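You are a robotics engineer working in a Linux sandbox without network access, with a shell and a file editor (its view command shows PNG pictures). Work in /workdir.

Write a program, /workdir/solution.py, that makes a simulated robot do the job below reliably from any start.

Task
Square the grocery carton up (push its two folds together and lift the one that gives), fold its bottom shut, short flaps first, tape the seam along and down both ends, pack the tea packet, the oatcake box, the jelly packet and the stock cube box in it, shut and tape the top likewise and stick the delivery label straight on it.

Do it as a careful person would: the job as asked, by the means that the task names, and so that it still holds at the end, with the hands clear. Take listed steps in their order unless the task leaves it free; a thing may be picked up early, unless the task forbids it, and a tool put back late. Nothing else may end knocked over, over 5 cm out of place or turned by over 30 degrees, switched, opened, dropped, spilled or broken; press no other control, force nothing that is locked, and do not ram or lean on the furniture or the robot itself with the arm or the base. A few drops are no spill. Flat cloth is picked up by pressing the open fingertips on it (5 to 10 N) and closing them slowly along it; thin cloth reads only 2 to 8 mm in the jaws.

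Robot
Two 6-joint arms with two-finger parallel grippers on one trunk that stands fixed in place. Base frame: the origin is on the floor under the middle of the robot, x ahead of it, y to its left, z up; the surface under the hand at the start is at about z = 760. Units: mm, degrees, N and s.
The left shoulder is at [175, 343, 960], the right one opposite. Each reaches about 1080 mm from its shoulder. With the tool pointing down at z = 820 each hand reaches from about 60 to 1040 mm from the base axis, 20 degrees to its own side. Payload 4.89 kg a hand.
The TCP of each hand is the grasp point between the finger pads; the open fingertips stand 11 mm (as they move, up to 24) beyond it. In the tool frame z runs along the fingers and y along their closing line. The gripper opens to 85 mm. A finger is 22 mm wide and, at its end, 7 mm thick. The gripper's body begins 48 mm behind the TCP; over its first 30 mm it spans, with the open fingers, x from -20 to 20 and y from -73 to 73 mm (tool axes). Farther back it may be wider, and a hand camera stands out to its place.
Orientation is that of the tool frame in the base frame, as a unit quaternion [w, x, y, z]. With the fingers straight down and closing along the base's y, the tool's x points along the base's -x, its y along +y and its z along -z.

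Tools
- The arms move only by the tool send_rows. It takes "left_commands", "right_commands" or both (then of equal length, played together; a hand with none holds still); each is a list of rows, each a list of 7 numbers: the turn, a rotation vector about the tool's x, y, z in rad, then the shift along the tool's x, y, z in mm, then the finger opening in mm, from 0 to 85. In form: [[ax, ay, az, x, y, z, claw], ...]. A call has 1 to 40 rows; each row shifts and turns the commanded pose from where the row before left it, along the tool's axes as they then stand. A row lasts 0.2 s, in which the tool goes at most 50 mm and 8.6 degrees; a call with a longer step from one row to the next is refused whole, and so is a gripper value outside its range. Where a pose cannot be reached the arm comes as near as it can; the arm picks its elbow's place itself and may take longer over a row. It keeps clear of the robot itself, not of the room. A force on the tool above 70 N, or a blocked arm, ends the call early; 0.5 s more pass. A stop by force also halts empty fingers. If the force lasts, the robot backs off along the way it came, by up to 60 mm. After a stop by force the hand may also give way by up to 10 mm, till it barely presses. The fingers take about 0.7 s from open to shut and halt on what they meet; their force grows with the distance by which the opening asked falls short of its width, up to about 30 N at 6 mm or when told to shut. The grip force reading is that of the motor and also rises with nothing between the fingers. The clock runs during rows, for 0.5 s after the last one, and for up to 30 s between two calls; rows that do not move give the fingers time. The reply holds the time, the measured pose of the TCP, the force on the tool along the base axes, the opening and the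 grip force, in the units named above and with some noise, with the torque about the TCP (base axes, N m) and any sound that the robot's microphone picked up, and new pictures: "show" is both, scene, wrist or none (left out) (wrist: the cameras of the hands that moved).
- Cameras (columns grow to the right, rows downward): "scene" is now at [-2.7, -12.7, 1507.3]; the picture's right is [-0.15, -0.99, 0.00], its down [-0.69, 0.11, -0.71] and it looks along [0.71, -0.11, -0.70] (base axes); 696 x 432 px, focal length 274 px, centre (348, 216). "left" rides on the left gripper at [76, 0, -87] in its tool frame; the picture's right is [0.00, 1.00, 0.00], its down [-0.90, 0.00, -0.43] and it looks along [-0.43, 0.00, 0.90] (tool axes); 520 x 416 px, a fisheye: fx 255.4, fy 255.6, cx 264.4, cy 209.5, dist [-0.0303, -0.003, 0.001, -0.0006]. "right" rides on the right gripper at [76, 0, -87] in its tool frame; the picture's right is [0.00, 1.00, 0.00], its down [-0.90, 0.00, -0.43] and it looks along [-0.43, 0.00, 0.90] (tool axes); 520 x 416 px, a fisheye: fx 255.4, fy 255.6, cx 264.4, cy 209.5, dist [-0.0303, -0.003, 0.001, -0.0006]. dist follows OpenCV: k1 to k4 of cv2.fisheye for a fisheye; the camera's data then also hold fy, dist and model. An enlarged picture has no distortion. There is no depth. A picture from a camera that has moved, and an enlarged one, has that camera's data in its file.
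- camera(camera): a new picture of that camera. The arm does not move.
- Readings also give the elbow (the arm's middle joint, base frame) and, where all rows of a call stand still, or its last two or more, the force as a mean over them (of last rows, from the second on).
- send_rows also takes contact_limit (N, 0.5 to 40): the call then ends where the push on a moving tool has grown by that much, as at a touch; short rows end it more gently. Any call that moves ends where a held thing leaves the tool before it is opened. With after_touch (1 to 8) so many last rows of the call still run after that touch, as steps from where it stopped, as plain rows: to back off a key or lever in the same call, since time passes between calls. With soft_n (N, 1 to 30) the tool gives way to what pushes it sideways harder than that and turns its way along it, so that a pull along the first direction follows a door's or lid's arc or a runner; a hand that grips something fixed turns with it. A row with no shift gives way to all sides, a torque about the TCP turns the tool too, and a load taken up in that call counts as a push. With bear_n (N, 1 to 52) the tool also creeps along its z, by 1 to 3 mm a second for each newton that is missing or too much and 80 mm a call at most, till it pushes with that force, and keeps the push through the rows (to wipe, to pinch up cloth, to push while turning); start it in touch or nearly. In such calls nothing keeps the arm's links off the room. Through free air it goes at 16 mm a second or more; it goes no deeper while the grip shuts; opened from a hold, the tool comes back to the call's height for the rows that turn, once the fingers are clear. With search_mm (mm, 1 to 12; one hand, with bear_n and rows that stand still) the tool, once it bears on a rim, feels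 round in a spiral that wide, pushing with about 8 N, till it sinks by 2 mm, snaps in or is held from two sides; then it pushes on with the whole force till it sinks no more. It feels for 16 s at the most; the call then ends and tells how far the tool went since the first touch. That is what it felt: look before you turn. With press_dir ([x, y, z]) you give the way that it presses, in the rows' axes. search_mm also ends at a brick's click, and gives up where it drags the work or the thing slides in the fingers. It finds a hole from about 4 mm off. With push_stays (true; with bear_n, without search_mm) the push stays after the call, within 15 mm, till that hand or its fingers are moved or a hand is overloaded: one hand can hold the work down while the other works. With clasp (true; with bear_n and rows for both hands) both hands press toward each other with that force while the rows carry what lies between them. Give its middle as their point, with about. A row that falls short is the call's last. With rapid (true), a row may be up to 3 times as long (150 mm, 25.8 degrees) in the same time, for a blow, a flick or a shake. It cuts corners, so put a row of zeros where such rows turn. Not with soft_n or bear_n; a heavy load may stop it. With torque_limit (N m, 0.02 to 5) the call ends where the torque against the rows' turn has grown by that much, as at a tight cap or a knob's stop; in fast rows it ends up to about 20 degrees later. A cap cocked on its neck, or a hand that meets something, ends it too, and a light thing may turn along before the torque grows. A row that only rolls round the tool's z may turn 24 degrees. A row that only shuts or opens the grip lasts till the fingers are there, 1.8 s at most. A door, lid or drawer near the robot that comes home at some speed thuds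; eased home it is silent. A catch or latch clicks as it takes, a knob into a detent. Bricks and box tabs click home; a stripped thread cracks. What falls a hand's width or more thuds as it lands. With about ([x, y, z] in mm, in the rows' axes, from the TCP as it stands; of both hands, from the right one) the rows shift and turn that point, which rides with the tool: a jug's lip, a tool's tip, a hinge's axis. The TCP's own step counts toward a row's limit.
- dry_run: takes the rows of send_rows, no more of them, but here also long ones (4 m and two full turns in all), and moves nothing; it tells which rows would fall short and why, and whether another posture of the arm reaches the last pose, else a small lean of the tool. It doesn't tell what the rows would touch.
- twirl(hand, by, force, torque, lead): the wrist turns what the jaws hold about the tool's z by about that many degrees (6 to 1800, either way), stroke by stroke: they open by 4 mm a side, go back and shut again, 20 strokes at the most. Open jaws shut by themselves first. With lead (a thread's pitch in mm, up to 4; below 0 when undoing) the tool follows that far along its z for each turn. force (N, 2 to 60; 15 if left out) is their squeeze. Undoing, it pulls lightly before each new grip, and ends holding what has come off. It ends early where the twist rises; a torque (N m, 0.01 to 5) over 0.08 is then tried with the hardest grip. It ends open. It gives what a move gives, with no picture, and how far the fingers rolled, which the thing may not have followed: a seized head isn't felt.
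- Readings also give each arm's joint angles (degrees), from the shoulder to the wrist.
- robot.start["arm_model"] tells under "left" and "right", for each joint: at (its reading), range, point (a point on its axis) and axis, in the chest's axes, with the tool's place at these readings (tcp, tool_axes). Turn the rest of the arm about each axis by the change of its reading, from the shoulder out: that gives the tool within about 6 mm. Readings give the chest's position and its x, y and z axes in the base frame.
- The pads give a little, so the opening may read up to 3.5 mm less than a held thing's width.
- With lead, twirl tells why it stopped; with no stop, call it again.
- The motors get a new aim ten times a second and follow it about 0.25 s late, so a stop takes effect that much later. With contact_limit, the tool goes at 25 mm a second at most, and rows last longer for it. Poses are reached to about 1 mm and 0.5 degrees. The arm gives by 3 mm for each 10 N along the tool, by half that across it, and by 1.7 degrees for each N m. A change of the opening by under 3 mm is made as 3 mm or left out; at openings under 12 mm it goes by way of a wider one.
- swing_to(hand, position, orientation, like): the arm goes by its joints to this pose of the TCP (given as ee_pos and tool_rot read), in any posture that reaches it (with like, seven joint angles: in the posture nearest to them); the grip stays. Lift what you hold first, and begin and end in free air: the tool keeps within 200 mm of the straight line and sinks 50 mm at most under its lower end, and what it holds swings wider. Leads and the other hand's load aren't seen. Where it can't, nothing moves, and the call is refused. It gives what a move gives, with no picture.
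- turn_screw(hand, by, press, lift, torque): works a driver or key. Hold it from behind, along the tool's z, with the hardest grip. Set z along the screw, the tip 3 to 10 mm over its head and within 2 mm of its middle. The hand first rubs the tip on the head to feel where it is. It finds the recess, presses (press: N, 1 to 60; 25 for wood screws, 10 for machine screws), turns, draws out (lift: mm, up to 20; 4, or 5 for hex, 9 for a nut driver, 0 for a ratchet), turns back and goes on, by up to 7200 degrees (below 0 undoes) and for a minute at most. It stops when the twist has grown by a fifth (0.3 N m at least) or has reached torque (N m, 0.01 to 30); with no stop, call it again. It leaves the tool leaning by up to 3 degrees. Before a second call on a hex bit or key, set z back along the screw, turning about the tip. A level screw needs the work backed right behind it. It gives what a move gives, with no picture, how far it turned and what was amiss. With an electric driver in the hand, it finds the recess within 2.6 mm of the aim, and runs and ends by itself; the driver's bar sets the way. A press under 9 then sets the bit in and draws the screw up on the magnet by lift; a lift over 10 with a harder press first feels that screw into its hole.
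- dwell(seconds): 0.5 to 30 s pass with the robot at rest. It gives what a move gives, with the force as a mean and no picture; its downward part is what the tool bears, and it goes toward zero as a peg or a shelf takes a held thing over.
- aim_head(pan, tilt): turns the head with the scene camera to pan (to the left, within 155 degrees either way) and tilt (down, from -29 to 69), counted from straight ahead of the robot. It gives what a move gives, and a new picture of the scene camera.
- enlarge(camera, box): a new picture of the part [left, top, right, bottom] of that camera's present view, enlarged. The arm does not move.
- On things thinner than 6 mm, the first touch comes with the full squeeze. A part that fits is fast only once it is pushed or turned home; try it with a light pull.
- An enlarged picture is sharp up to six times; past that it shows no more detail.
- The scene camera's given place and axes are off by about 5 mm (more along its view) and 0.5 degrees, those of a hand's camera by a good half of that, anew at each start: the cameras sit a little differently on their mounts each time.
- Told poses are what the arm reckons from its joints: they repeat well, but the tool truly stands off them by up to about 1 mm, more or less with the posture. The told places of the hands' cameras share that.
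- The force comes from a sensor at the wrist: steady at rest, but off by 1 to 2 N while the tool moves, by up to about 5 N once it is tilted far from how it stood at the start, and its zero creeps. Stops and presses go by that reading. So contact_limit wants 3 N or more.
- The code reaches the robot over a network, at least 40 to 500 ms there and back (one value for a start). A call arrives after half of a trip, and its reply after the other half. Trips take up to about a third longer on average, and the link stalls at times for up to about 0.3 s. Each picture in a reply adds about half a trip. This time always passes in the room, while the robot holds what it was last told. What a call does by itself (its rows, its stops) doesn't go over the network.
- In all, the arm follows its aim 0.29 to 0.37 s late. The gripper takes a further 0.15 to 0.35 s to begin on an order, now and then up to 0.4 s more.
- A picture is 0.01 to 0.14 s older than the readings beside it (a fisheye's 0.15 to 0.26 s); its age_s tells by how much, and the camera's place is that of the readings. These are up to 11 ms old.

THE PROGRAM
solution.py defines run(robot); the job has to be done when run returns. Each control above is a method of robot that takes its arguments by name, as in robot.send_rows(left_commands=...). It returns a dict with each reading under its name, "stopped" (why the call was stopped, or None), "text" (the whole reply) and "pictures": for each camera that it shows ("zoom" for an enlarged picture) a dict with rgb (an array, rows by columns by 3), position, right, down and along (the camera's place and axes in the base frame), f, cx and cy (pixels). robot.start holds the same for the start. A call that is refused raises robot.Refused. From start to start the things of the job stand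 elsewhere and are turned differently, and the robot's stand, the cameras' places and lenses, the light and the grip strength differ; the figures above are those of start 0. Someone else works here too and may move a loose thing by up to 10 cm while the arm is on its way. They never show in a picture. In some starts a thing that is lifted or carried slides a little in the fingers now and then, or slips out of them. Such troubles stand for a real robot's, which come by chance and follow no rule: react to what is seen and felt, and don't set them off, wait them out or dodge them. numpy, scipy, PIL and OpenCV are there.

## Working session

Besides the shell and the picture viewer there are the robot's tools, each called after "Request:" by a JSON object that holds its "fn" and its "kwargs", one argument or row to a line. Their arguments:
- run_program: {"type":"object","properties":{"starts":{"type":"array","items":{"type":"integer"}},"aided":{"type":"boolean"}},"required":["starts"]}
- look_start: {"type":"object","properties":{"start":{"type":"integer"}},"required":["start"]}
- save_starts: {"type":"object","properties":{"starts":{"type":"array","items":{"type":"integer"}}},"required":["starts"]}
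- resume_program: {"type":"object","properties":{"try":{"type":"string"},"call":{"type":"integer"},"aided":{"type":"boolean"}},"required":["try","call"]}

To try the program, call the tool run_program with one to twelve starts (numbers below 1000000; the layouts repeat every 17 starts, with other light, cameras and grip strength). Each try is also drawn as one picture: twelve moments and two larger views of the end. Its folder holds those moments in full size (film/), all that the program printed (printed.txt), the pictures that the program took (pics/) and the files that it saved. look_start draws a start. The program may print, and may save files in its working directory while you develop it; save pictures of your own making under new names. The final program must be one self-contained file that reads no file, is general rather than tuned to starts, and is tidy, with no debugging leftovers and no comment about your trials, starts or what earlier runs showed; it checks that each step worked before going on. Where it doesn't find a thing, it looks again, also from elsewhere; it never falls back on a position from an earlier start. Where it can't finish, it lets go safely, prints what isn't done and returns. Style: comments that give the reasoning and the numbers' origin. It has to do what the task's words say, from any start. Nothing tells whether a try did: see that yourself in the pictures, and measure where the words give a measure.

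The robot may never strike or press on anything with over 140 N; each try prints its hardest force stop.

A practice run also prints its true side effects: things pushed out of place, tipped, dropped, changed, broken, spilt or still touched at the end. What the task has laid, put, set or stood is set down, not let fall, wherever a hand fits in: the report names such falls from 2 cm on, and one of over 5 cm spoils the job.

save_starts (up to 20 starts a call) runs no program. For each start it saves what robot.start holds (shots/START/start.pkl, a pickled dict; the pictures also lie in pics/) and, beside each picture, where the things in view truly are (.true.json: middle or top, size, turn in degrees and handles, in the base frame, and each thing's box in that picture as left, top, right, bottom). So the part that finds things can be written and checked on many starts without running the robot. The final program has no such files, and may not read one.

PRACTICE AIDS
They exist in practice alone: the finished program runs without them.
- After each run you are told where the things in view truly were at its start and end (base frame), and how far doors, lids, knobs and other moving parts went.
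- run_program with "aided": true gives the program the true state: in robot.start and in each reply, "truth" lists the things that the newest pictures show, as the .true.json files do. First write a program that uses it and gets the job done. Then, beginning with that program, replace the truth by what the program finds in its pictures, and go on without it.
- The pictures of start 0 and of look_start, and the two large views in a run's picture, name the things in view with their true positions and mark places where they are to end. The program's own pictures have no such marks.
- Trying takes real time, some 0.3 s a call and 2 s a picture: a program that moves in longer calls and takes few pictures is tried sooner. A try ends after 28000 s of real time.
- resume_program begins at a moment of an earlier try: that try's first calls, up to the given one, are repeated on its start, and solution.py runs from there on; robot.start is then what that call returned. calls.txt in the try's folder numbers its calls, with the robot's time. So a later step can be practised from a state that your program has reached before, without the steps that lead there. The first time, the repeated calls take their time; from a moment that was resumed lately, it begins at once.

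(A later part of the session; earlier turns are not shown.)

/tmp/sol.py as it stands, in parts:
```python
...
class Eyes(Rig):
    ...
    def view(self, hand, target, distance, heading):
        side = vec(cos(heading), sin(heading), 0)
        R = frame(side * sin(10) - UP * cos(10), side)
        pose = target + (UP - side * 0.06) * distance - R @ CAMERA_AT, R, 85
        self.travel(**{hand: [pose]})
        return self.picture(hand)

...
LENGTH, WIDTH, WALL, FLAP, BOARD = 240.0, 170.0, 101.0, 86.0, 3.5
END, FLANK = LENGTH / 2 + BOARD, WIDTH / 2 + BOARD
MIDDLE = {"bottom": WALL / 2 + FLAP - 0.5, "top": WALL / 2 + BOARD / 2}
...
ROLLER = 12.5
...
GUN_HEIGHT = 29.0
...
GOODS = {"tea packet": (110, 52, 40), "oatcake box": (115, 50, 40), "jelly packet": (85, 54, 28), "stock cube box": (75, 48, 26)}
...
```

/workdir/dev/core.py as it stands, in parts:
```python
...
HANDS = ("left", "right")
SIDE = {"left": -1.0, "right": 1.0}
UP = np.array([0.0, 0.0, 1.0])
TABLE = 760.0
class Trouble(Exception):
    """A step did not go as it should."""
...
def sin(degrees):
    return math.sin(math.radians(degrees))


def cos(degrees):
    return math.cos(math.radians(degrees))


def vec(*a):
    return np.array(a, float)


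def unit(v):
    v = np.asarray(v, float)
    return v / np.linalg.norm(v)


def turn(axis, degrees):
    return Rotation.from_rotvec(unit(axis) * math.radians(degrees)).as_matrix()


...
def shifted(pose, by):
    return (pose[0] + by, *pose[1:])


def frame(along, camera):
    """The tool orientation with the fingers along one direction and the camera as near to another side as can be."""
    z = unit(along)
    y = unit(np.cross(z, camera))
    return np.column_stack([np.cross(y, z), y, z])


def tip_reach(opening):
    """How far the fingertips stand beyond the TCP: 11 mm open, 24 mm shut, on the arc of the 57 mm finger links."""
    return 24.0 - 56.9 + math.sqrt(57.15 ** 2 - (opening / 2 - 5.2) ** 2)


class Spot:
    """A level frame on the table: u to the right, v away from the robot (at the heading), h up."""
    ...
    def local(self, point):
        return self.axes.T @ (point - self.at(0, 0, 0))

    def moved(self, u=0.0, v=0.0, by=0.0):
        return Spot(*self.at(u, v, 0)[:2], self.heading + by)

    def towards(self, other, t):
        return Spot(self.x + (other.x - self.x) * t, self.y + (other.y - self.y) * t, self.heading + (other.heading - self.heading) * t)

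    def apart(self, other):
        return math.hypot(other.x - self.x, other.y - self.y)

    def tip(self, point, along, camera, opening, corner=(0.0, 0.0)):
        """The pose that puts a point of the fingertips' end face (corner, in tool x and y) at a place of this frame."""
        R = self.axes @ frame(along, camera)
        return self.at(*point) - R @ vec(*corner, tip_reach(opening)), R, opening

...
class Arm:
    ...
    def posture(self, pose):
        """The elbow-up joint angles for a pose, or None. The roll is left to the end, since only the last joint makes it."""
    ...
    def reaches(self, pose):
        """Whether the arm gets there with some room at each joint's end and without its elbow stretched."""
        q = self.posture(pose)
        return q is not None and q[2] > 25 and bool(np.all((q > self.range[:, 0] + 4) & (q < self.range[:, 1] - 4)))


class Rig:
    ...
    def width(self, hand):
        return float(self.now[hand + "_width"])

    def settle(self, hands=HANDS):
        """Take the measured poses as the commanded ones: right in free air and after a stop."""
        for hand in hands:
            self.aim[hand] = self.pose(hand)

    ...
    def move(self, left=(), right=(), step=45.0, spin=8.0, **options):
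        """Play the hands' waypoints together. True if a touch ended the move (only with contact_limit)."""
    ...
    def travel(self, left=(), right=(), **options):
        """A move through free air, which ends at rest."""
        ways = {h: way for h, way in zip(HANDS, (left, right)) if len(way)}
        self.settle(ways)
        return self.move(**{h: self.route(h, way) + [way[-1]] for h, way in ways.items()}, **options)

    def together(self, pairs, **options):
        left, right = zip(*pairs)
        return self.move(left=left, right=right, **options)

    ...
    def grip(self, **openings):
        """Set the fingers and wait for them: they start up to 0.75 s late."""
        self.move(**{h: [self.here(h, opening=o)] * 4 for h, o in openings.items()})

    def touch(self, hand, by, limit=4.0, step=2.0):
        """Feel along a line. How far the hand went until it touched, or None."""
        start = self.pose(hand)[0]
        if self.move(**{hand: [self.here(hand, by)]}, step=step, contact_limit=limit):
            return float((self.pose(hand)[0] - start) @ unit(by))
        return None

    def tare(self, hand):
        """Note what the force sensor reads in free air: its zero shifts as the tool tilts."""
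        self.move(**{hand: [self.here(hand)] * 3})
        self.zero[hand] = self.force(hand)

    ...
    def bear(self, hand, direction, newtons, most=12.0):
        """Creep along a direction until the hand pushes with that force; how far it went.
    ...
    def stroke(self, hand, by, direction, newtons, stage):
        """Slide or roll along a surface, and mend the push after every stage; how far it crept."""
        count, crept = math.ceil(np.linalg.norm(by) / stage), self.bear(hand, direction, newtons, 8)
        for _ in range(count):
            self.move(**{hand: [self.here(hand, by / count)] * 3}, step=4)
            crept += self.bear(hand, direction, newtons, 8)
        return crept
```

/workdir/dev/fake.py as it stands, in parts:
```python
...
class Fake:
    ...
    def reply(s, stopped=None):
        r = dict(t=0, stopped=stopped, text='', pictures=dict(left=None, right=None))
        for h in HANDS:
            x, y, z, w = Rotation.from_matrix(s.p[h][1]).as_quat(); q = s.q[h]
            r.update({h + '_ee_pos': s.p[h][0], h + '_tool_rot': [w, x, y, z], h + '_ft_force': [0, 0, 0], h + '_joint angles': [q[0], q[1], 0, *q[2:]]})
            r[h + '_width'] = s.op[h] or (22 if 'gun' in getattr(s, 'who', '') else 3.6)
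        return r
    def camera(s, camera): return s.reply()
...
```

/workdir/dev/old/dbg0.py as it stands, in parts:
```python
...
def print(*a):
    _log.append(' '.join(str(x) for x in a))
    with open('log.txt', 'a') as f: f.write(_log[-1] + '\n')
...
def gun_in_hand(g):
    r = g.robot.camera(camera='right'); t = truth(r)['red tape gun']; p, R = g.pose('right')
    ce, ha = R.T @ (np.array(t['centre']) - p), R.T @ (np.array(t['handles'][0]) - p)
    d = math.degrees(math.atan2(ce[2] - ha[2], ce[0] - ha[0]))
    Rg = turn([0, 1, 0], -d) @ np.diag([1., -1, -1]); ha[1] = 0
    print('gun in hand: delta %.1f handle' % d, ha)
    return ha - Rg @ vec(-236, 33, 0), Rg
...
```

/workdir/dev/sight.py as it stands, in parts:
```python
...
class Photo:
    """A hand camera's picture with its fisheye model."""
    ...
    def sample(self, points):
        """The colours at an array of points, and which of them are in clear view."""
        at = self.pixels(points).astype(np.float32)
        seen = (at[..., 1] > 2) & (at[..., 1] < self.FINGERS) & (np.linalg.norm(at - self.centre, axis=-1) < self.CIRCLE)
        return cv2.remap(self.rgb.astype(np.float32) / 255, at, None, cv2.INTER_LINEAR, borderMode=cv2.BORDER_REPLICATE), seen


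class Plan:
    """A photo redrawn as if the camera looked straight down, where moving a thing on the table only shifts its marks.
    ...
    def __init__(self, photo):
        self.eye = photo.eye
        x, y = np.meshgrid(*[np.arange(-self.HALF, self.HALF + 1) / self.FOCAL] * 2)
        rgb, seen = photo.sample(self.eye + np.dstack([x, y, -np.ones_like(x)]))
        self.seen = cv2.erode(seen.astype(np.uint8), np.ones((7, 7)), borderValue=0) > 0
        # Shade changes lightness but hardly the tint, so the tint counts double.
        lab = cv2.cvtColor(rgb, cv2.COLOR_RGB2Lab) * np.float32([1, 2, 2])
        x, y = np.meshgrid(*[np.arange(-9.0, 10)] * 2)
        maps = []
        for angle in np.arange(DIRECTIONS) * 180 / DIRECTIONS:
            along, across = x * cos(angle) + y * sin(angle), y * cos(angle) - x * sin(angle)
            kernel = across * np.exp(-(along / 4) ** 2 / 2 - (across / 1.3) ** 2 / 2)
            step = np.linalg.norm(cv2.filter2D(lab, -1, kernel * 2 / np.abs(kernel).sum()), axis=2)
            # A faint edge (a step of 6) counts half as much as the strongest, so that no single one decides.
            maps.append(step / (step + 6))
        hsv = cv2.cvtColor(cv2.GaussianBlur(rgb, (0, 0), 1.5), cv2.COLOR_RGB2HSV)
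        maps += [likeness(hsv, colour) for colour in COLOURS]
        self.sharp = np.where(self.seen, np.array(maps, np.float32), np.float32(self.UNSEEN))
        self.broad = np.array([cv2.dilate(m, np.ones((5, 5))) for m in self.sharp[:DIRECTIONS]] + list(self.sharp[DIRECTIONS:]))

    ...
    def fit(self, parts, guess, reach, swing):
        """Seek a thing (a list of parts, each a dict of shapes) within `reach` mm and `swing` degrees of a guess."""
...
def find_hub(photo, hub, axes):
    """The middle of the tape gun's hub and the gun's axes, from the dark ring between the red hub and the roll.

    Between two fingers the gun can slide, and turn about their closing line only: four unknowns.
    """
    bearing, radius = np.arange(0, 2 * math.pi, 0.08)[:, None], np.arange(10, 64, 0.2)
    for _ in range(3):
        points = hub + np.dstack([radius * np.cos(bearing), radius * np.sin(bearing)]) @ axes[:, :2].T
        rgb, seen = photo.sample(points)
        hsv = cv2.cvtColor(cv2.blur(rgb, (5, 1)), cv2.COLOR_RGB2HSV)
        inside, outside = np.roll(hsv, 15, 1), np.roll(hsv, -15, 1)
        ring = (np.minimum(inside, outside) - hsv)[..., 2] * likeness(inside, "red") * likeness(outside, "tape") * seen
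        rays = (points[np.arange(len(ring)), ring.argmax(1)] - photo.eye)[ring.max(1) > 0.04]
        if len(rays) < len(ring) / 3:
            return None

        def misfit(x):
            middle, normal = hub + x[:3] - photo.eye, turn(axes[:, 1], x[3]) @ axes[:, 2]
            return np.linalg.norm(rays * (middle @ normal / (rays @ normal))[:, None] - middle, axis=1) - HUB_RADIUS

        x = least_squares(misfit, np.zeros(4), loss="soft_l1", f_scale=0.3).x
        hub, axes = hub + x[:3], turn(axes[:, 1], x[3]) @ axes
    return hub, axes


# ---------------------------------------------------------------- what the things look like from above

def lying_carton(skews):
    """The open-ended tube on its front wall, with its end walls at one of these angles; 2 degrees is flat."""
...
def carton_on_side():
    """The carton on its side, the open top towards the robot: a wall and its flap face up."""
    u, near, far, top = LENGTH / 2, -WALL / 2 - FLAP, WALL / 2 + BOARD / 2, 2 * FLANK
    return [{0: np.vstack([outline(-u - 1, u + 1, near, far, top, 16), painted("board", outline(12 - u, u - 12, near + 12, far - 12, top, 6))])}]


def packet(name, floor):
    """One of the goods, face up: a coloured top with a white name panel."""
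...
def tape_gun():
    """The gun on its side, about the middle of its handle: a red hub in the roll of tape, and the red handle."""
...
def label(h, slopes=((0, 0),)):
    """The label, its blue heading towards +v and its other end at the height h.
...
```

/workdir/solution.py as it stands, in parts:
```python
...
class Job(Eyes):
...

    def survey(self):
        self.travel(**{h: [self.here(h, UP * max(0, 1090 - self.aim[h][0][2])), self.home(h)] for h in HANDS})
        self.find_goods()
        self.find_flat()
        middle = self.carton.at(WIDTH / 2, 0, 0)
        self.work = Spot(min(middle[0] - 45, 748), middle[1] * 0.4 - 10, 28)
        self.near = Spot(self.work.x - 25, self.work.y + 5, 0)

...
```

```bash
cd /workdir/dev; cat > eyes.py <<'E'


# ---------------------------------------------------------------- looking

BASE = Spot(0, 0, 0)
CAMERA_AT = vec(76, 0, -87)
# At this height of the TCP the hands pass over the carton however it stands (272 mm with all flaps out).
CRUISE = 320.0

# Each state of the carton: what it looks like, and from where (u, v, h) the camera sees it whole.
# The squared tube is seen from its left, since from above its skew hardly shows.
CARTON = {"flat": (lying_carton([2]), (85, 0, 440)),
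          "skewed": (lying_carton(range(14, 67)), (40, 0, 490)),
          "square": (lying_carton(range(68, 97)), (-117, 0, 520)),
          "on its side": (carton_on_side(), (0, -42, 500)),
          **{end + " " + state: (model(end), (0, 0, RIM[end] + 305))
             for end in RIM for state, model in (("open", open_carton), ("ajar", ajar_carton), ("shut", shut_carton))}}
# The other things: what each looks like, and the hand that works with it.
THINGS = {**{name: (packet(name, TRAY_FLOOR), "left") for name in GOODS},
          "tape gun": (tape_gun(), "right"), "label": (label(FEEDER), "right")}


class Eyes(Rig):
    """Finds the things with the hands' cameras and keeps where each was last seen."""

    def __init__(self, robot):
        super().__init__(robot)
        self.offset = {h: np.zeros(3) for h in HANDS}
        self.spots = {}
        self.carton, self.state, self.skew = None, "flat", 2.0
        self.plan = None

    def fly(self, hand, *poses, **options):
        """Up, across and down to the first pose, and on through the others."""
        ends, over = (self.pose(hand), poses[0]), []
        if np.linalg.norm((ends[0][0] - ends[1][0])[:2]) > 40:
            over = [shifted(end, UP * (TABLE + CRUISE - end[0][2])) for end in ends if end[0][2] < TABLE + CRUISE - 15]
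        self.travel(**{hand: over + list(poses)}, **options)

    def rest(self, *hands):
        """Park the hands high and to their sides, out of each other's way."""
        ways = {}
        for hand in hands:
            home, here = BASE.tip((SIDE[hand] * 400, 560, CRUISE + 10), -UP, (0, -1, 0), 85), self.pose(hand)
            if np.linalg.norm(here[0] - home[0]) > 10:
                ways[hand] = [shifted(here, UP * max(0, TABLE + CRUISE - here[0][2])), home]
        if ways:
            self.travel(**ways)

    def photo(self, hand):
        # A picture may be 0.26 s old and the arm 0.37 s late: let it stand first.
        self.move(**{hand: [self.here(hand)]})
        return Photo(self.robot.camera(camera=hand)["pictures"][hand], self.pose(hand)[1] @ self.offset[hand])

    def look(self, hand, eye, side):
        """Look down from `eye`, or from as near to it as the arm reaches, with the camera on the hand's side at that bearing."""
        self.rest(*[h for h in HANDS if h != hand and h not in self.carries])
        home = unit(self.arm[hand].point[1] - eye)
        for nearer, swing in ((n, s) for n in range(0, 300, 15) for s in (0, 20, -20)):
            # The camera sees from 21 degrees outside the tool's axis to the fingertips, 32 inside: a lean of 6 evens that out.
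            out = vec(cos(side + swing), sin(side + swing), 0)
            R = frame(out * sin(6) - UP * cos(6), out)
            pose = eye + home * nearer - R @ CAMERA_AT, R, 85
            if self.arm[hand].reaches(pose):
                self.fly(hand, pose)
                self.plan = Plan(self.photo(hand))
                return self.plan
        raise Trouble("the %s camera cannot get to where it has to look" % hand)

    def find(self, name, hand, looks, state, guess, side):
        """Look until a thing shows clearly, in one of its states, from right where that state is best seen.

        It may have been moved by 100 mm since the last look; if it doesn't show within that, look from all round.
        """
        for u, v in ((0, 0), (0, -120), (0, 120), (-160, 0), (160, 0)):
            spot = guess.moved(u, v)
            for _ in range(3):
                eye = spot.at(*looks[state][1])
                plan = self.look(hand, eye, side)
                fits = {key: plan.fit(parts, spot, 110, 90 if u or v else 24) for key, (parts, _) in looks.items()}
                best = max(fits, key=lambda key: fits[key].edges * fits[key].clear)
                if not fits[best].clear:
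                    break
                state, spot = best, fits[best].spot
                if np.linalg.norm(spot.at(*looks[state][1]) - eye) < 30:
                    return state, fits[best]
        raise Trouble("the %s is nowhere to be seen" % name)

    def see(self, name, side=90):
        parts, hand = THINGS[name]
        self.spots[name] = self.find(name, hand, {name: (parts, (0, 0, 330))}, name, self.spots[name], side)[1].spot
        return self.spots[name]

    def see_carton(self, *states):
        """Find the carton, and tell which of these states it is in."""
        expected = self.state if self.state in states else states[0]
        self.state, seen = self.find("carton", "left", {s: CARTON[s] for s in states}, expected, self.carton, self.carton.heading)
        self.carton, self.skew = seen.spot, seen.shapes[0]
        return self.state

    def survey(self):
        """Each hand looks over its half of the table from high up, and moves on while something is missing."""
        self.rest(*HANDS)
        for name, (parts, hand) in {**THINGS, "carton": (CARTON["flat"][0], "left")}.items():
            pass

    def calibrate(self, name):
        """A camera's own error changes sign when the hand is rolled by half a turn; the place of a thing doesn't."""
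        hand = THINGS[name][1]
        for _ in range(3):
            first, R = self.see(name, 90), self.pose(hand)[1]
            second = self.see(name, -90)
            # The cameras are off by about 3 mm; at over 10 the thing itself has moved.
            if first.apart(second) < 2 * 10 and abs(first.heading - second.heading) < 3:
                self.offset[hand] += R.T @ (second.at(0, 0, 0) - first.at(0, 0, 0)) / 2
                return
        raise Trouble("two looks at the %s don't agree" % name)
E
python3 - <<'E'
s=open('/workdir/dev/eyes.py').read()
a=s.index("    def survey"); b=s.index("    def calibrate")
s=s[:a]+'''    def scan(self, hand, things):
        """Look over the hand's half of the table from high up, and move on while one of the things is missing."""
        for ahead, aside in ((780, 350), (780, 50), (780, 600), (650, 200), (900, 200), (650, 500), (900, 500)):
            middle = BASE.moved(SIDE[hand] * aside, ahead)
            plan = self.look(hand, middle.at(0, 0, 520), 90)
            for name in things.keys() - self.spots.keys():
                seen = plan.fit(things[name], middle, 240, 45)
                if seen.clear:
                    self.spots[name] = seen.spot
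            if things.keys() <= self.spots.keys():
                return
        raise Trouble("nowhere to be seen: " + ", ".join(things.keys() - self.spots.keys()))

'''+s[b:]
open('/workdir/dev/eyes.py','w').write(s)
E
cat > job.py <<'E'


# ---------------------------------------------------------------- the job

TRIES = 4
FINGER = 11.0
GUN_GRIP = vec(-188, 33, 7)
GUN_TO_TOOL = frame((sin(20), 0, -cos(20)), (1, 0, 0))
STACK = {"tea packet": -48.0, "oatcake box": -48.0, "jelly packet": 62.0, "stock cube box": 62.0}
LABEL_AT, LABEL_PINCH = -46.0, 13.0


class Job(Eyes):
    def __init__(self, robot):
        super().__init__(robot)
        self.work = self.near = None
        self.taken = {}
        self.gun_in_hand, self.hub_error = None, None
        self.packed = []

    def steps(self):
        """Each step's name, the look that tells whether it is done, and the work."""
        def becomes(before, after):
            return lambda: self.see_carton(before, after) == after

        def close(end):
            return [("fold the %s flaps" % end, becomes(end + " open", end + " ajar"), lambda: self.fold_flaps(end)),
                    ("tape the " + end, lambda: self.is_taped(end), lambda: self.tape(end))]

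        return [("find the things", lambda: self.work is not None, self.survey),
                ("open the carton", becomes("flat", "skewed"), self.open_tube),
                ("square the carton", becomes("skewed", "square"), self.overbend),
                ("stand the carton bottom up", becomes("square", "bottom open"), self.stand_bottom_up),
                *close("bottom"),
                ("tip the carton on its side", becomes("bottom shut", "on its side"), lambda: self.tip_over(MIDDLE["bottom"], FLANK, "on its side")),
                ("stand the carton upright", becomes("on its side", "top open"), lambda: self.tip_over(FLANK, MIDDLE["top"], "top open")),
                *[("pack the " + name, lambda name=name: self.is_packed(name), lambda name=name: self.pack(name)) for name in GOODS],
                *close("top"),
                ("stick the label on", self.is_labelled, self.stick_label)]

    def achieve(self, done, work):
        """Look, work and look again until a step is done; False if it won't be."""
        for tries in range(TRIES + 1):
            try:
                if done():
                    return True
                if tries < TRIES:
                    work()
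            except (Trouble, self.robot.Refused) as trouble:
                print("Trouble:", trouble)
                self.withdraw()
        return False

    def withdraw(self):
        """After a mishap: draw the hands back the way they point, put down what they still hold, and park them."""
        for _ in range(3):
            try:
                self.settle()
                if "carton" in self.carries.values():
                    self.carries = {}
                    self.together([[self.here(h, -UP * 60) for h in HANDS]], step=3, contact_limit=4)
                self.grip(**{h: self.opening[h] if h in self.carries else max(30, self.width(h) + 10 * (self.width(h) < 75)) for h in HANDS})
                back = {h: -self.aim[h][1][:, 2] for h in HANDS}
                if self.carries.get("right") == "tape gun":
                    back["right"] = -self.aim["right"][1] @ self.gun_in_hand[1][:, 0]
                self.together([[self.here(h, back[h] * 55 * (self.aim[h][0][2] < TABLE + CRUISE)) for h in HANDS]], step=10)
                self.rest(*[h for h in HANDS if h not in self.carries])
                for hand in list(self.carries):
                    self.put_back(hand)
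                self.rest(*HANDS)
                return
            except (Trouble, self.robot.Refused) as trouble:
                print("Trouble:", trouble)

    def take(self, hand, name, opening):
        """Note what the hand has just gripped, and how to put it back."""
        self.carries[hand], self.taken[hand] = name, (*self.pose(hand), opening)

    def put_back(self, hand):
        place, R, opening = self.taken[hand]
        self.fly(hand, (place + UP * 200, R))
        if self.carries[hand] == "tape gun":
            self.measure_gun()
            place, R, _ = self.gun_pose(*self.gun_rest)
        self.travel(**{hand: [(place + UP * 22, R)]}, step=25)
        self.touch(hand, -UP * 30, 7)
        del self.carries[hand]
        self.grip(**{hand: opening})
        self.move(**{hand: [self.here(hand, UP * 100)]})

    def survey(self):
        self.rest(*HANDS)
        for hand, more, mark in (("left", {"carton": CARTON["flat"][0]}, "jelly packet"), ("right", {}, "tape gun")):
            self.scan(hand, {name: parts for name, (parts, by) in THINGS.items() if by == hand} | more)
            self.calibrate(mark)
        self.carton = self.spots["carton"]
        x, y = np.median([(self.spots[name].x, self.spots[name].y) for name in GOODS], axis=0)
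        self.work = Spot(min(x - 65, 748), 0.4 * y - 136, 28)
        self.near = Spot(self.work.x - 25, self.work.y + 5, 0)

    # ------------------------------------------------------------ squaring

    def open_tube(self):
        row = np.median([self.carton.local(self.spots[name].at(0, 0, 0))[0] for name in GOODS])
        lack = row + 85 + 42 + LENGTH / 2
        if lack > 2:
            self.slide_flat(lack)
            self.see_carton("flat")
        c = self.carton
        self.rest(*HANDS)

        def stop(u, h=0.0, lean=7.0):
            return c.tip((u - 2 * FINGER * cos(lean), -27, h), (sin(lean), 0, -cos(lean)), (-1, 0, 0), 30, (FINGER, 0))

        def push(u, h=0.0):
            return c.tip((u, -27, h + 2 * FINGER * sin(25)), (-sin(25), 0, -cos(25)), (-1, 0, 0), 30, (FINGER, 0))

        left, right = -LENGTH / 2 - 6, LENGTH / 2 + WIDTH + 8
        self.travel(left=[stop(left, 200), stop(left, 30)], right=[push(right, 200), push(right, 30)])
        self.settle()
        self.move(left=[stop(left, 18)] * 2, right=[push(right, 18)] * 2)
        for hand in HANDS:
            went = self.touch(hand, -UP * 22, 3)
            if went is None or went < 15.5:
                raise Trouble("a finger did not reach the table beside the carton's fold")
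        if self.touch("right", -c.U * 30, 5) is None:
            raise Trouble("the fingers did not find the carton's folds")
        left_at, right_at = self.aim["left"][0] - stop(0)[0], self.aim["right"][0] - push(0)[0]

        def folds(angle):
            shift = min(90.0, WIDTH * (1 - cos(angle)))
            squeeze = np.interp(angle, [12, 30], [9.5, 2])
            lean = np.interp(angle, [20, 50, 95], [7, 12, 30])
            rise = WIDTH * (sin(angle) - sin(2)) + np.interp(angle, [2, 10], [0, 3])
            return (shifted(stop(shift, 0, lean), left_at),
                    shifted(push(shift - squeeze - WIDTH * (1 - cos(angle)), rise), right_at))

        self.together([folds(2)] * 3)
        for angles in (np.arange(3, 21), np.arange(24, 101, 4)):
            if self.together([folds(a) for a in angles], step=10, contact_limit=20):
                raise Trouble("the carton did not give")
        self.carton, self.state = c.moved(u=90 - 6), "skewed"
        arc = [self.here("right", WIDTH * (c.U * (cos(a) - cos(100)) + UP * (sin(a) - sin(100)))) for a in range(96, 47, -4)]
        self.move(right=arc, step=12)
        self.move(right=[self.here("right", c.U * 35 - UP * 10)], step=4)
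        self.move(left=[self.here("left", -c.U * 10), self.here("left", -c.U * 20 + UP * 200)], right=[self.here("right", c.U * 10), self.here("right", c.U * 10 + UP * 120)])

    def slide_flat(self, by):
        c = self.carton
        poses = [c.tip((u, 0, 30), -UP, (0, -1, 0), 60) for u in (-70, 230)]
        self.travel(left=[shifted(poses[0], UP * 150), poses[0]], right=[shifted(poses[1], UP * 150), poses[1]])
        for hand in HANDS:
            if self.touch(hand, -UP * 30, 4, 3) is None:
                raise Trouble("the flat carton is not under the fingers")
        press = -UP * 3
        self.together([[self.here(h, d) for h in HANDS] for d in [press] * 2 + [press + c.U * (by + 1)] * 3 + [c.U * by + UP * 10]], step=6)
        self.together([[self.here(h, UP * 150) for h in HANDS]])
        self.carton = c.moved(u=by)

    def overbend(self):
        c = self.carton
        self.rest(*HANDS)

        def pin(v, h):
            return c.tip((20, v, h), (0, sin(50), -cos(50)), (0, -1, 0), 50, (FINGER, 0))

        def wall(angle, gap=0.0):
            if angle < 90:
                u, h = WIDTH * cos(angle) + BOARD * sin(angle), WIDTH * sin(angle) - 20
            else:
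                u, h = 150 * cos(angle) + BOARD * sin(angle), 150 * sin(angle) - BOARD * cos(angle)
            return c.tip((LENGTH / 2 + u + gap, 0, BOARD + h), -UP, (-1, 0, 0), 50, (FINGER, 0))

        end = -WALL / 2 - FLAP
        self.travel(left=[pin(end - 65, 150), pin(end - 30, 12)], right=[shifted(wall(self.skew, 25), UP * 150), wall(self.skew, 25)])
        self.move(left=[pin(end + 9, 12)] * 2)
        if self.touch("left", -UP * 15) is None:
            raise Trouble("the fingers did not find the flap to hold the carton by")
        self.move(left=[self.here("left", -UP * 5)] * 2)
        self.move(right=[wall(a) for a in np.linspace(self.skew, 126, 18)], step=12)
        self.move(right=[wall(a) for a in (130, 134, 138, 140, 140, 140)], step=4)
        self.state = "square"
        self.move(right=[wall(a) for a in np.linspace(130, 56, 16)], step=12)
        self.move(left=[self.here("left", UP * 25), self.here("left", UP * 40 - c.V * 80), self.here("left", UP * 250 - c.V * 80)],
                  right=[self.here("right", c.U * 20), self.here("right", c.U * 40 + UP * 80), self.here("right", c.U * 40 + UP * 160)])

    # ------------------------------------------------------------ turning it over

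    def roll(self, hold, start, before, after):
        """Lift the held carton, turn its near side up on the way to its near place, and lower it till it stands.

        `before` and `after` are the heights of its middle, so its lowest edge keeps the same gap all the way.
        """
        def between(t, clear):
            spot = start.towards(self.near, t)
            return hold(spot.at(0, 0, before * cos(90 * t) + after * sin(90 * t) + clear), spot.axes @ turn((1, 0, 0), -90 * t))

        self.carries = dict.fromkeys(HANDS, "carton")
        self.together([between(0, 22)], step=6)
        self.together([between(t, 22) for t in np.linspace(0, 1, 19)[1:]] + [between(1, 10)] * 3, step=15)
        if not self.together([between(1, -8)], step=2, contact_limit=4):
            raise Trouble("the carton did not come to stand on the table")
        self.carries, self.carton = {}, self.near

    def stand_bottom_up(self):
        c, skew = self.carton, self.skew
        self.rest(*HANDS)

        def pinch(middle, axes, skew=90.0, back=0.0, opening=0.0):
            along, out = vec(cos(skew), 0, sin(skew)), vec(sin(skew), 0, -cos(skew))
            R = axes @ frame(vec(0, cos(11), 0) - along * sin(11), -along)
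            return [(middle + axes @ (SIDE[h] * (vec(LENGTH / 2, 0, 0) + out * BOARD / 2) + along * 22 - vec(0, 122 + back, 0)), R, opening)
                    for h in HANDS]

        middle = c.at(WIDTH / 2 * cos(skew), 0, BOARD + WIDTH / 2 * sin(skew))
        before = pinch(middle, c.axes, skew, 50, 44)
        above = [(p + UP * 150, turn(c.U, -35) @ R, o) for p, R, o in before]
        self.travel(left=[above[0], before[0]], right=[above[1], before[1]])
        self.settle()
        if self.together([pinch(middle, c.axes, skew, 0, 44)], step=5, contact_limit=8):
            raise Trouble("a finger met the edge of a flap")
        self.grip(left=0, right=0)
        if not all(1.5 < self.width(h) < 6 for h in HANDS):
            raise Trouble("a short flap is not between the fingers")
        self.carries = dict.fromkeys(HANDS, "carton")
        self.together([pinch(middle + UP * 12, c.axes, skew), pinch(middle + UP * 22, c.axes)], step=5)
        self.roll(pinch, Spot(*middle[:2], c.heading), FLANK, MIDDLE["bottom"])
        self.state = "bottom open"
        self.grip(left=40, right=40)
        self.together([[self.here(h, UP * 55) for h in HANDS]])

    def over_ends(self):
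        c = self.carton
        return [(c.at(SIDE[h] * (END + 70), -50, 290), c.axes @ frame((-SIDE[h] * 0.4, 0.4, -1), (SIDE[h], 0, 0)), 70) for h in HANDS]

    def clasp(self, height, slant, squeeze):
        """Take the carton between the open fingertips of both hands, by its end walls. Gives the hands' poses for a pose of it."""
        c = self.carton
        self.rest(*HANDS)

        def hold(middle, axes, reach):
            poses = []
            for hand in HANDS:
                out = vec(SIDE[hand], 0, 0)
                R = axes @ frame(vec(0, sin(slant), -cos(slant)) * cos(30) - out * sin(30), out)
                poses.append((middle + axes @ out * reach - R @ vec(-FINGER, 0, tip_reach(70)), R, 70))
            return poses

        middle = c.at(0, 0, height)
        beside = hold(middle, c.axes, END + 15)
        self.travel(**{h: [above, shifted(pose, SIDE[h] * c.U * 30 + UP * 70), pose] for h, above, pose in zip(HANDS, self.over_ends(), beside)})
        self.settle()
        if not self.together([hold(middle, c.axes, END - 8)], step=2, contact_limit=4):
            raise Trouble("the carton is not between the hands")
        closed = (self.aim["right"][0] - beside[1][0] - self.aim["left"][0] + beside[0][0]) @ c.U
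        reach = END + 15 + closed / 2
        if reach > END + 6:
            raise Trouble("a hand met the carton too early")
        self.together([hold(middle, c.axes, reach - squeeze)] * 3, step=2)
        return lambda at, axes: hold(at, axes, reach - squeeze)

    def unclasp(self):
        out = self.carton.U
        self.together([[self.here(h, SIDE[h] * out * 15) for h in HANDS]] * 2, step=5)
        self.together([[self.here(h, SIDE[h] * out * 25 + UP * 60) for h in HANDS], self.over_ends()])

    def slide_to(self, goal, height):
        """Slide the standing carton to a place, unless it is about there."""
        start = self.carton
        if start.apart(goal) > 20 or abs(start.heading - goal.heading) > 6:
            hold = self.clasp(height, 15, 3.5)
            way = [start.towards(goal, t) for t in (*np.linspace(0, 1, 9)[1:], 1)]
            self.together([hold(spot.at(0, 0, height), spot.axes) for spot in way], step=12)
            self.carton = goal
            self.unclasp()
            self.see_carton(self.state)

    def tip_over(self, before, after, state):
        self.slide_to(self.near, before)
        self.roll(self.clasp(before, 78, 3.5), self.carton, before, after)
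        self.state = state
        self.unclasp()

    # ------------------------------------------------------------ folding

    def fold_flaps(self, end):
        self.slide_to(self.work, MIDDLE[end])
        c, rim = self.carton, RIM[end]

        def against(out, aside, angle, far, along, camera, opening=0.0, gap=0.0):
            """A fingertip on the outer face of the flap on the side `out`, `far` from its crease."""
            out, R = vec(*out, 0), frame(along, camera)
            crease = out * (vec(END, FLANK, 0) - BOARD / 2) + np.abs(np.cross(out, UP)) * aside + UP * (rim - BOARD * abs(out[0]))
            up, normal = UP * cos(angle) - out * sin(angle), out * cos(angle) + UP * sin(angle)
            half = BOARD if opening else 2 * BOARD
            clear = BOARD / 2 + gap + FINGER * abs(normal @ R[:, 0]) + half * abs(normal @ R[:, 1])
            finger = (opening / 2 + BOARD) * np.sign(out @ R[:, 1]) if opening else 0.0
            return c.tip(crease + up * far + normal * clear, along, camera, opening, (0, finger))

        def crease(angle, gap=0.0):
            return [against((s, 0), 0, angle, 66, (-s * sin(20), 0, -cos(20)), (s, 0, 0), 60, gap) for s in (-1, 1)]

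        def shorts(angle, gap=0.0):
            lead = np.interp(angle, [35, 65], [35, 95])
            return (against((-1, 0), 40, lead, 58, (sin(30), 0, -cos(30)), (0, 1, 0), gap=gap),
                    against((1, 0), -48, angle, np.interp(angle, [60, 90], [68, 75.75]), (0, -sin(10), -cos(10)), (0, -1, 0), 85, gap))

        def pinch(angle, back=0.0, opening=0.0):
            up = vec(0, -sin(angle), cos(angle))
            R = c.axes @ frame(vec(cos(25), 0, 0) - up * sin(25), -up)
            return c.at(*(vec(-106 - back, FLANK - BOARD / 2, rim) + up * 62)), R, opening

        def long(hand, angle, gap=0.0):
            side = SIDE[hand]
            return against((0, -side), side * 55, angle, np.interp(angle, [0, 60], [74, 58]), (-side * sin(30), 0, -cos(30)), (0, -1, 0), gap=gap)

        left, right = crease(0, 15)
        self.travel(left=[shifted(left, UP * 60), left], right=[shifted(right, UP * 60), right])
        self.settle()
        deepest = 98
        if self.together([crease(a) for a in [*np.linspace(0, deepest, 26), deepest]], step=6, contact_limit=16):
            raise Trouble("the short flaps jammed")
        self.together([crease(a) for a in np.linspace(deepest, 35, 9)], step=12)
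        self.together([[self.here(h, UP * 75 + SIDE[h] * c.U * 15) for h in HANDS]])
        left, right = shorts(35)
        self.travel(left=[shifted(left, UP * 60), left], right=[shifted(right, UP * 60), right])
        self.settle()
        if self.together([shorts(a) for a in np.linspace(35, 92, 20)], step=5, contact_limit=16):
            raise Trouble("the short flaps jammed")
        self.move(left=[self.here("left", UP * 20), self.here("left", UP * 115 - c.U * 50)], step=20)
        self.travel(left=[shifted(pinch(0, 60, 36), UP * 30), pinch(0, 60, 36)])
        self.move(left=[pinch(0, 0, 36)], step=10)
        self.grip(left=0)
        if not 1.5 < self.width("left") < 6:
            raise Trouble("the long flap is not between the fingers")
        self.move(left=[pinch(a) for a in range(0, 57, 4)])
        self.move(right=[self.here("right", UP * 20), self.here("right", UP * 120 + c.U * 20)], step=20)

        def press_down(hand, since):
            outside = long(hand, since, 15)
            self.travel(**{hand: [shifted(outside, UP * 50), outside]})
            if self.move(**{hand: [long(hand, a) for a in np.linspace(since, 97, 17)]}, step=5, contact_limit=18):
                raise Trouble("a long flap jammed")

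        press_down("right", 0)
        self.move(left=[pinch(a) for a in range(56, 24, -4)])
        self.grip(left=30)
        self.move(left=[pinch(27, 60, 30), shifted(pinch(27, 60, 30), UP * 70)], step=20)
        press_down("left", 24)
        self.state = end + " ajar"
        self.together([[long(h, a) for h in HANDS] for a in np.arange(90, 29, -10)], step=12)
        self.together([[self.here(h, UP * 60 + SIDE[h] * c.U * 80) for h in HANDS]])

    # ------------------------------------------------------------ taping

    def gun_pose(self, place, axes):
        """The right hand's pose that has the gun's roller at a place and its axes (nose, roll, side) so."""
        offset, tilt = self.gun_in_hand
        R = axes @ tilt.T
        return place - R @ offset, R, 0.0

    def measure_gun(self):
        """See how the gun sits in the fingers; gives where its hub seems to be."""
        photo, (p, R), (offset, tilt) = self.photo("right"), self.pose("right"), self.gun_in_hand
        seen = find_hub(photo, p + R @ (offset + tilt @ HUB), R @ tilt)
        if seen is None:
            raise Trouble("the tape gun does not show in the hand")
        hub, tilt = seen[0], R.T @ seen[1]
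        self.gun_in_hand = R.T @ (hub - p) - self.hub_error - tilt @ HUB, tilt
        return hub

    def take_gun(self):
        gun = self.see("tape gun")
        axes = np.column_stack([gun.V, -gun.U, UP])
        place, R = gun.at(0, 0, GUN_HEIGHT) + axes @ (GUN_GRIP - HANDLE * (1, 1, 0)), axes @ GUN_TO_TOOL
        R = turn(UP, max(0.0, self.arm["right"].posture((place, R))[5] % 360 - 171)) @ R
        self.travel(right=[(place + UP * 170, R, 44), (place + UP * 45, R, 44)])
        self.settle(["right"])
        if self.move(right=[(place, R, 44)], step=5, contact_limit=8):
            raise Trouble("the fingers met the tape gun")
        self.grip(right=0)
        if not 17 < self.width("right") < 26:
            raise Trouble("the tape gun's handle is not between the fingers")
        self.gun_in_hand, self.hub_error = (-GUN_TO_TOOL.T @ GUN_GRIP, GUN_TO_TOOL.T), np.zeros(3)
        # While the gun still lies on the table the hub's height is known, and shows the camera's error along its view.
        self.hub_error = R.T @ UP * (self.measure_gun()[2] - TABLE - GUN_HEIGHT - HUB[2])
        self.gun_rest = self.pose("right")[0] + R @ (self.gun_in_hand[0] - self.hub_error), R @ GUN_TO_TOOL.T
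        self.take("right", "tape gun", 44)
        self.move(right=[self.here("right", UP * 30)], step=6)
        self.move(right=[self.here("right", UP * 270)], step=25)

    def tape(self, end):
        self.slide_to(self.work, MIDDLE[end])
        c, top = self.carton, RIM[end] + BOARD / 2
        self.take_gun()

        def gun(u, h, tilt):
            nose = c.U * sin(tilt) - UP * cos(tilt)
            return self.gun_pose(c.at(u, 0, h), np.column_stack([nose, np.cross(nose, c.V), -c.V]))

        def hold(h):
            return c.tip((-85, 0, h), (sin(25), 0, -cos(25)), (-1, 0, 0), 66, (FINGER, 0))

        wall, low, first = END + ROLLER, top - 47, -40
        self.travel(right=[gun(wall + 40, top + 90, first), gun(wall + 25, low, first)], step=30)
        self.travel(left=[hold(top + 110), hold(top + 65)])
        self.move(left=[hold(top - 9)] * 2, step=6)
        self.measure_gun()
        self.move(right=[gun(wall + 5, low, first)], step=4)
        self.tare("right")
        right = wall + 5 - self.bear("right", -c.U, 6.5)
        right -= self.stroke("right", UP * (top - 3 - low), -c.U, 6.5, 20)
        corner = [(ROLLER + np.interp(a, [0, 30], [0, 4]), a) for a in range(0, 91, 10)]
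        self.move(right=[gun(right - ROLLER + r * cos(a), top + r * sin(a), first * (1 - a / 90)) for r, a in corner], step=4)
        self.move(right=[gun(114, top + ROLLER + 3, 0)], step=4)
        self.tare("right")
        deck = top + ROLLER + 3 - self.bear("right", -UP, 8)
        deck -= self.stroke("right", -c.U * 104, -UP, 8, 60)
        self.state = end + " shut"
        self.move(left=[self.here("left", UP * 30), self.here("left", UP * 60 - c.U * 60)], step=15)
        aside = c.tip((-80, 58, top + 25), (0.8, -0.9, -1), UP, 0)
        wait = shifted(aside, c.V * 40 + UP * 60 - c.U * 120)
        away = BASE.tip((-400, 560, CRUISE + 70), -UP, (0, -1, 0), 85)
        self.travel(left=[away])
        deck -= self.stroke("right", -c.U * 124, -UP, 8, 70)
        self.move(right=[gun(-114, deck, t) for t in range(0, 53, 4)])
        self.travel(left=[wait, aside])
        self.tare("left")
        self.bear("left", -UP, 26, 40)
        corner = [(ROLLER + 4, a) for a in range(10, 91, 10)]
        self.move(right=[gun(-END - r * sin(a), top + r * cos(a), 52 + a / 5) for r, a in corner] + [gun(-wall - 4, top - 6, 70)], step=4)
        self.tare("right")
        self.bear("right", c.U, 7, 16)
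        self.stroke("right", -UP * (top - 6 - low), c.U, 7, 14)
        self.move(right=[gun(-wall - 20, low, 70), gun(-wall - 115, low + 10, 70)], step=10)
        self.move(left=[self.here("left", UP * 25)], right=[gun(-wall - 40, low + 10, 70)], step=10)
        self.travel(left=[wait, away])
        self.travel(right=[gun(-wall - 40, top + 60, 40), gun(0, top + 60, 0), gun(wall + 40, top + 90, first)])
        self.put_back("right")

    def is_taped(self, end):
        """Whether the flaps are shut and tape shows all along the seam and down both end walls."""
        if self.see_carton(end + " ajar", end + " shut") != end + " shut":
            return False
        c, top = self.carton, RIM[end] + BOARD / 2
        bare = bare_stretch(self.plan.photo, c, [(u, top) for u in range(-116, 117, 2)])
        views = {h: c.tip((SIDE[h] * 170, 0, top + 95), (-SIDE[h] * sin(25), 0, -cos(25)), (SIDE[h], 0, 0), 85) for h in HANDS}
        self.travel(**{h: [shifted(view, UP * 90), view] for h, view in views.items()})
        for hand in HANDS:
            bare += bare_stretch(self.photo(hand), c, [(SIDE[hand] * END, top - down) for down in range(8, 39, 2)])
        return bare < 4

    # ------------------------------------------------------------ packing

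    def floor_for(self, name):
        """The height that a good is to stand on: the two layers of bottom flaps, and what is already on its stack."""
        return 2 * BOARD + sum(GOODS[other][2] for other in self.packed if STACK[other] == STACK[name])

    def is_packed(self, name):
        self.see_carton("top open")
        seen = self.plan.fit(packet(name, self.floor_for(name)), self.carton, 85, 180)
        if seen.clear and np.all(np.abs(self.carton.local(seen.spot.at(0, 0, 0))[:2]) < (END, FLANK)):
            self.packed.append(name)
        return name in self.packed

    def pack(self, name):
        c, (_, wide, high), u = self.carton, GOODS[name], STACK[name]
        good, inward = self.see(name), -np.sign(u)
        depth, offset = min(19.0, high - 12.0), 12.0
        outward = -math.copysign(1, good.U @ c.U)
        above = good.tip((offset * outward, 0, TRAY_FLOOR + high + 25), -UP, (outward, 0, 0), wide + 18)
        self.travel(left=[shifted(above, UP * 110), above])
        if self.touch("left", -UP * (25 + depth), 8, 5) is not None:
            raise Trouble("the fingers met the " + name)
        self.grip(left=wide - 4)
        if not wide - 2.8 < self.width("left") < wide + 4:
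            raise Trouble("the %s is not between the fingers" % name)
        self.take("left", name, wide + 18)
        self.move(left=[self.here("left", UP * 15), self.here("left", UP * 45 - good.V * 10)], step=10)
        over = c.tip((u + offset * inward, 0, RIM["top"] + FLAP + 18 + high - depth), -UP, (inward, 0, 0), wide - 4)
        risen = vec(min(good.x, self.work.x), good.y, over[0][2]), above[1]
        self.travel(left=[risen, over], step=30)
        self.photo("left")
        down = over[0][2] - tip_reach(wide) - (TABLE + self.floor_for(name) + high - depth)
        went = self.touch("left", -UP * (down + 12), 4, 5)
        if went is None or went < down - 14:
            raise Trouble("the %s did not go down into the carton" % name)
        del self.carries["left"]
        self.grip(left=wide + 12)
        self.move(left=[over[:2]], step=25)

    # ------------------------------------------------------------ labelling

    def is_labelled(self):
        self.see_carton("top shut")
        return self.plan.fit(label(RIM["top"] + BOARD), self.carton.moved(v=LABEL_AT, by=90), 60, 30).clear

    def stick_label(self):
        c, top, half = self.carton, RIM["top"] + BOARD / 2, LABEL[1] / 2
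        sheet = self.see("label")

        def pinch(v, h=0.0):
            return *sheet.tip((0, v - half, FEEDER + h), (0, sin(74), -cos(74)), (1, 0, 0), 0)[:2], 24

        def hold(at, u, h, pitch, opening=0.0):
            return at.tip((u + half - 20 - LABEL_PINCH + 17, LABEL_AT, top + h), (-sin(pitch), 0, -cos(pitch)), (0, 1, 0), opening)

        def wipe(u, h):
            return c.tip((u, LABEL_AT, top + h), (sin(20), 0, -cos(20)), (-1, 0, 0), 44, (FINGER, 0))

        self.travel(right=[pinch(-53, 120), pinch(-18, 8)])
        self.settle(["right"])
        if self.move(right=[pinch(-10), pinch(LABEL_PINCH)], step=4, contact_limit=6):
            raise Trouble("the fingers met the label feeder")
        self.grip(right=0)
        self.take("right", "label", 24)
        self.move(right=[self.here("right", UP * 30)], step=2)
        self.move(right=[self.here("right", UP * 40 - sheet.V * 10)], step=4)
        self.travel(right=[self.here("right", UP * 140), hold(c, 23, 170, 70), hold(c, -5, 75, 70)], step=30)
        goal = c.moved(-5, LABEL_AT, 90)
        plan = self.look("left", goal.at(0, 0, top + 75 + 260), c.heading + 90)
        seen = plan.fit(label(top + 78, [(20, sag) for sag in range(6, 36, 2)]), goal, 30, 15)
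        if not seen.clear:
            del self.carries["right"]
            raise Trouble("the label is not in the fingers")
        at = goal.moved(*seen.spot.local(c.at(0, 0, 0))[:2], c.heading - seen.spot.heading)
        self.travel(left=[wipe(-120, 220)])
        self.move(right=[hold(at, -5, 75, 70)] * 2, step=3)
        self.move(right=[hold(at, *way) for way in ((-5, 56, 70), (-3, 45, 68), (-1, 35, 65), (0, 25, 61), (0, 16, 57))], step=3)
        self.travel(left=[wipe(-40, 100), wipe(-35, 8)])
        self.tare("left")
        self.bear("left", -UP, 8, 22)
        del self.carries["right"]
        self.move(right=[hold(at, 0, 20, 57, 14)] * 5)
        self.move(right=[hold(at, 53, 36, 57, 14)], step=4)
        steady = c.tip((95, 45, top + 8), (-sin(35), 0, -cos(35)), (1, 0, 0), 30, (FINGER, 0))
        self.travel(right=[hold(at, 90, 80, 57, 14), shifted(steady, UP * 50), steady])
        self.tare("right")
        self.bear("right", -UP, 20, 30)
        self.stroke("left", c.U * 87, -UP, 8, 32)
        self.move(left=[self.here("left", UP * 15), wipe(-25, 12), wipe(-25, 5)], step=10)
        self.bear("left", -UP, 8, 22)
        self.stroke("left", -c.U * 28, -UP, 8, 32)
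        self.together([[self.here(h, UP * 25) for h in HANDS]], step=8)
E
cat > main.py <<'E'


def run(robot):
    job = Job(robot)
    steps = job.steps()
    while steps and job.achieve(*steps[0][1:]):
        steps.pop(0)
    job.withdraw()
    print("Not done: " + ", ".join(step[0] for step in steps) if steps else "The carton is packed, taped and labelled.")
E
python3 - <<'E'
s=open('/workdir/dev/sight.py').read()
s=s.replace("        self.eye = photo.eye\n        x, y","        self.photo, self.eye = photo, photo.eye\n        x, y")
s=s.replace('''

# ---------------------------------------------------------------- what the things look like''','''

def bare_stretch(photo, carton, track):
    """At how many of these places (u, h) on the carton's middle line there is no tape.

    Tape is much less blue than the board beside it, in light and in shade alike.
    """
    across = [v * s for v in (8, 12, 16, 36, 40, 44) for s in (-1, 1)]
    rgb, _ = photo.sample(np.array([[carton.at(u, v, h) for v in across] for u, h in track]))
    tape, board = (part.sum(1)[:, 2] / part.sum(1)[:, 0] for part in np.split(rgb, 2, axis=1))
    return int(np.sum(tape > 0.8 * board))


# ---------------------------------------------------------------- what the things look like''')
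open('/workdir/dev/sight.py','w').write(s)
E
```

```text
(no output)
```

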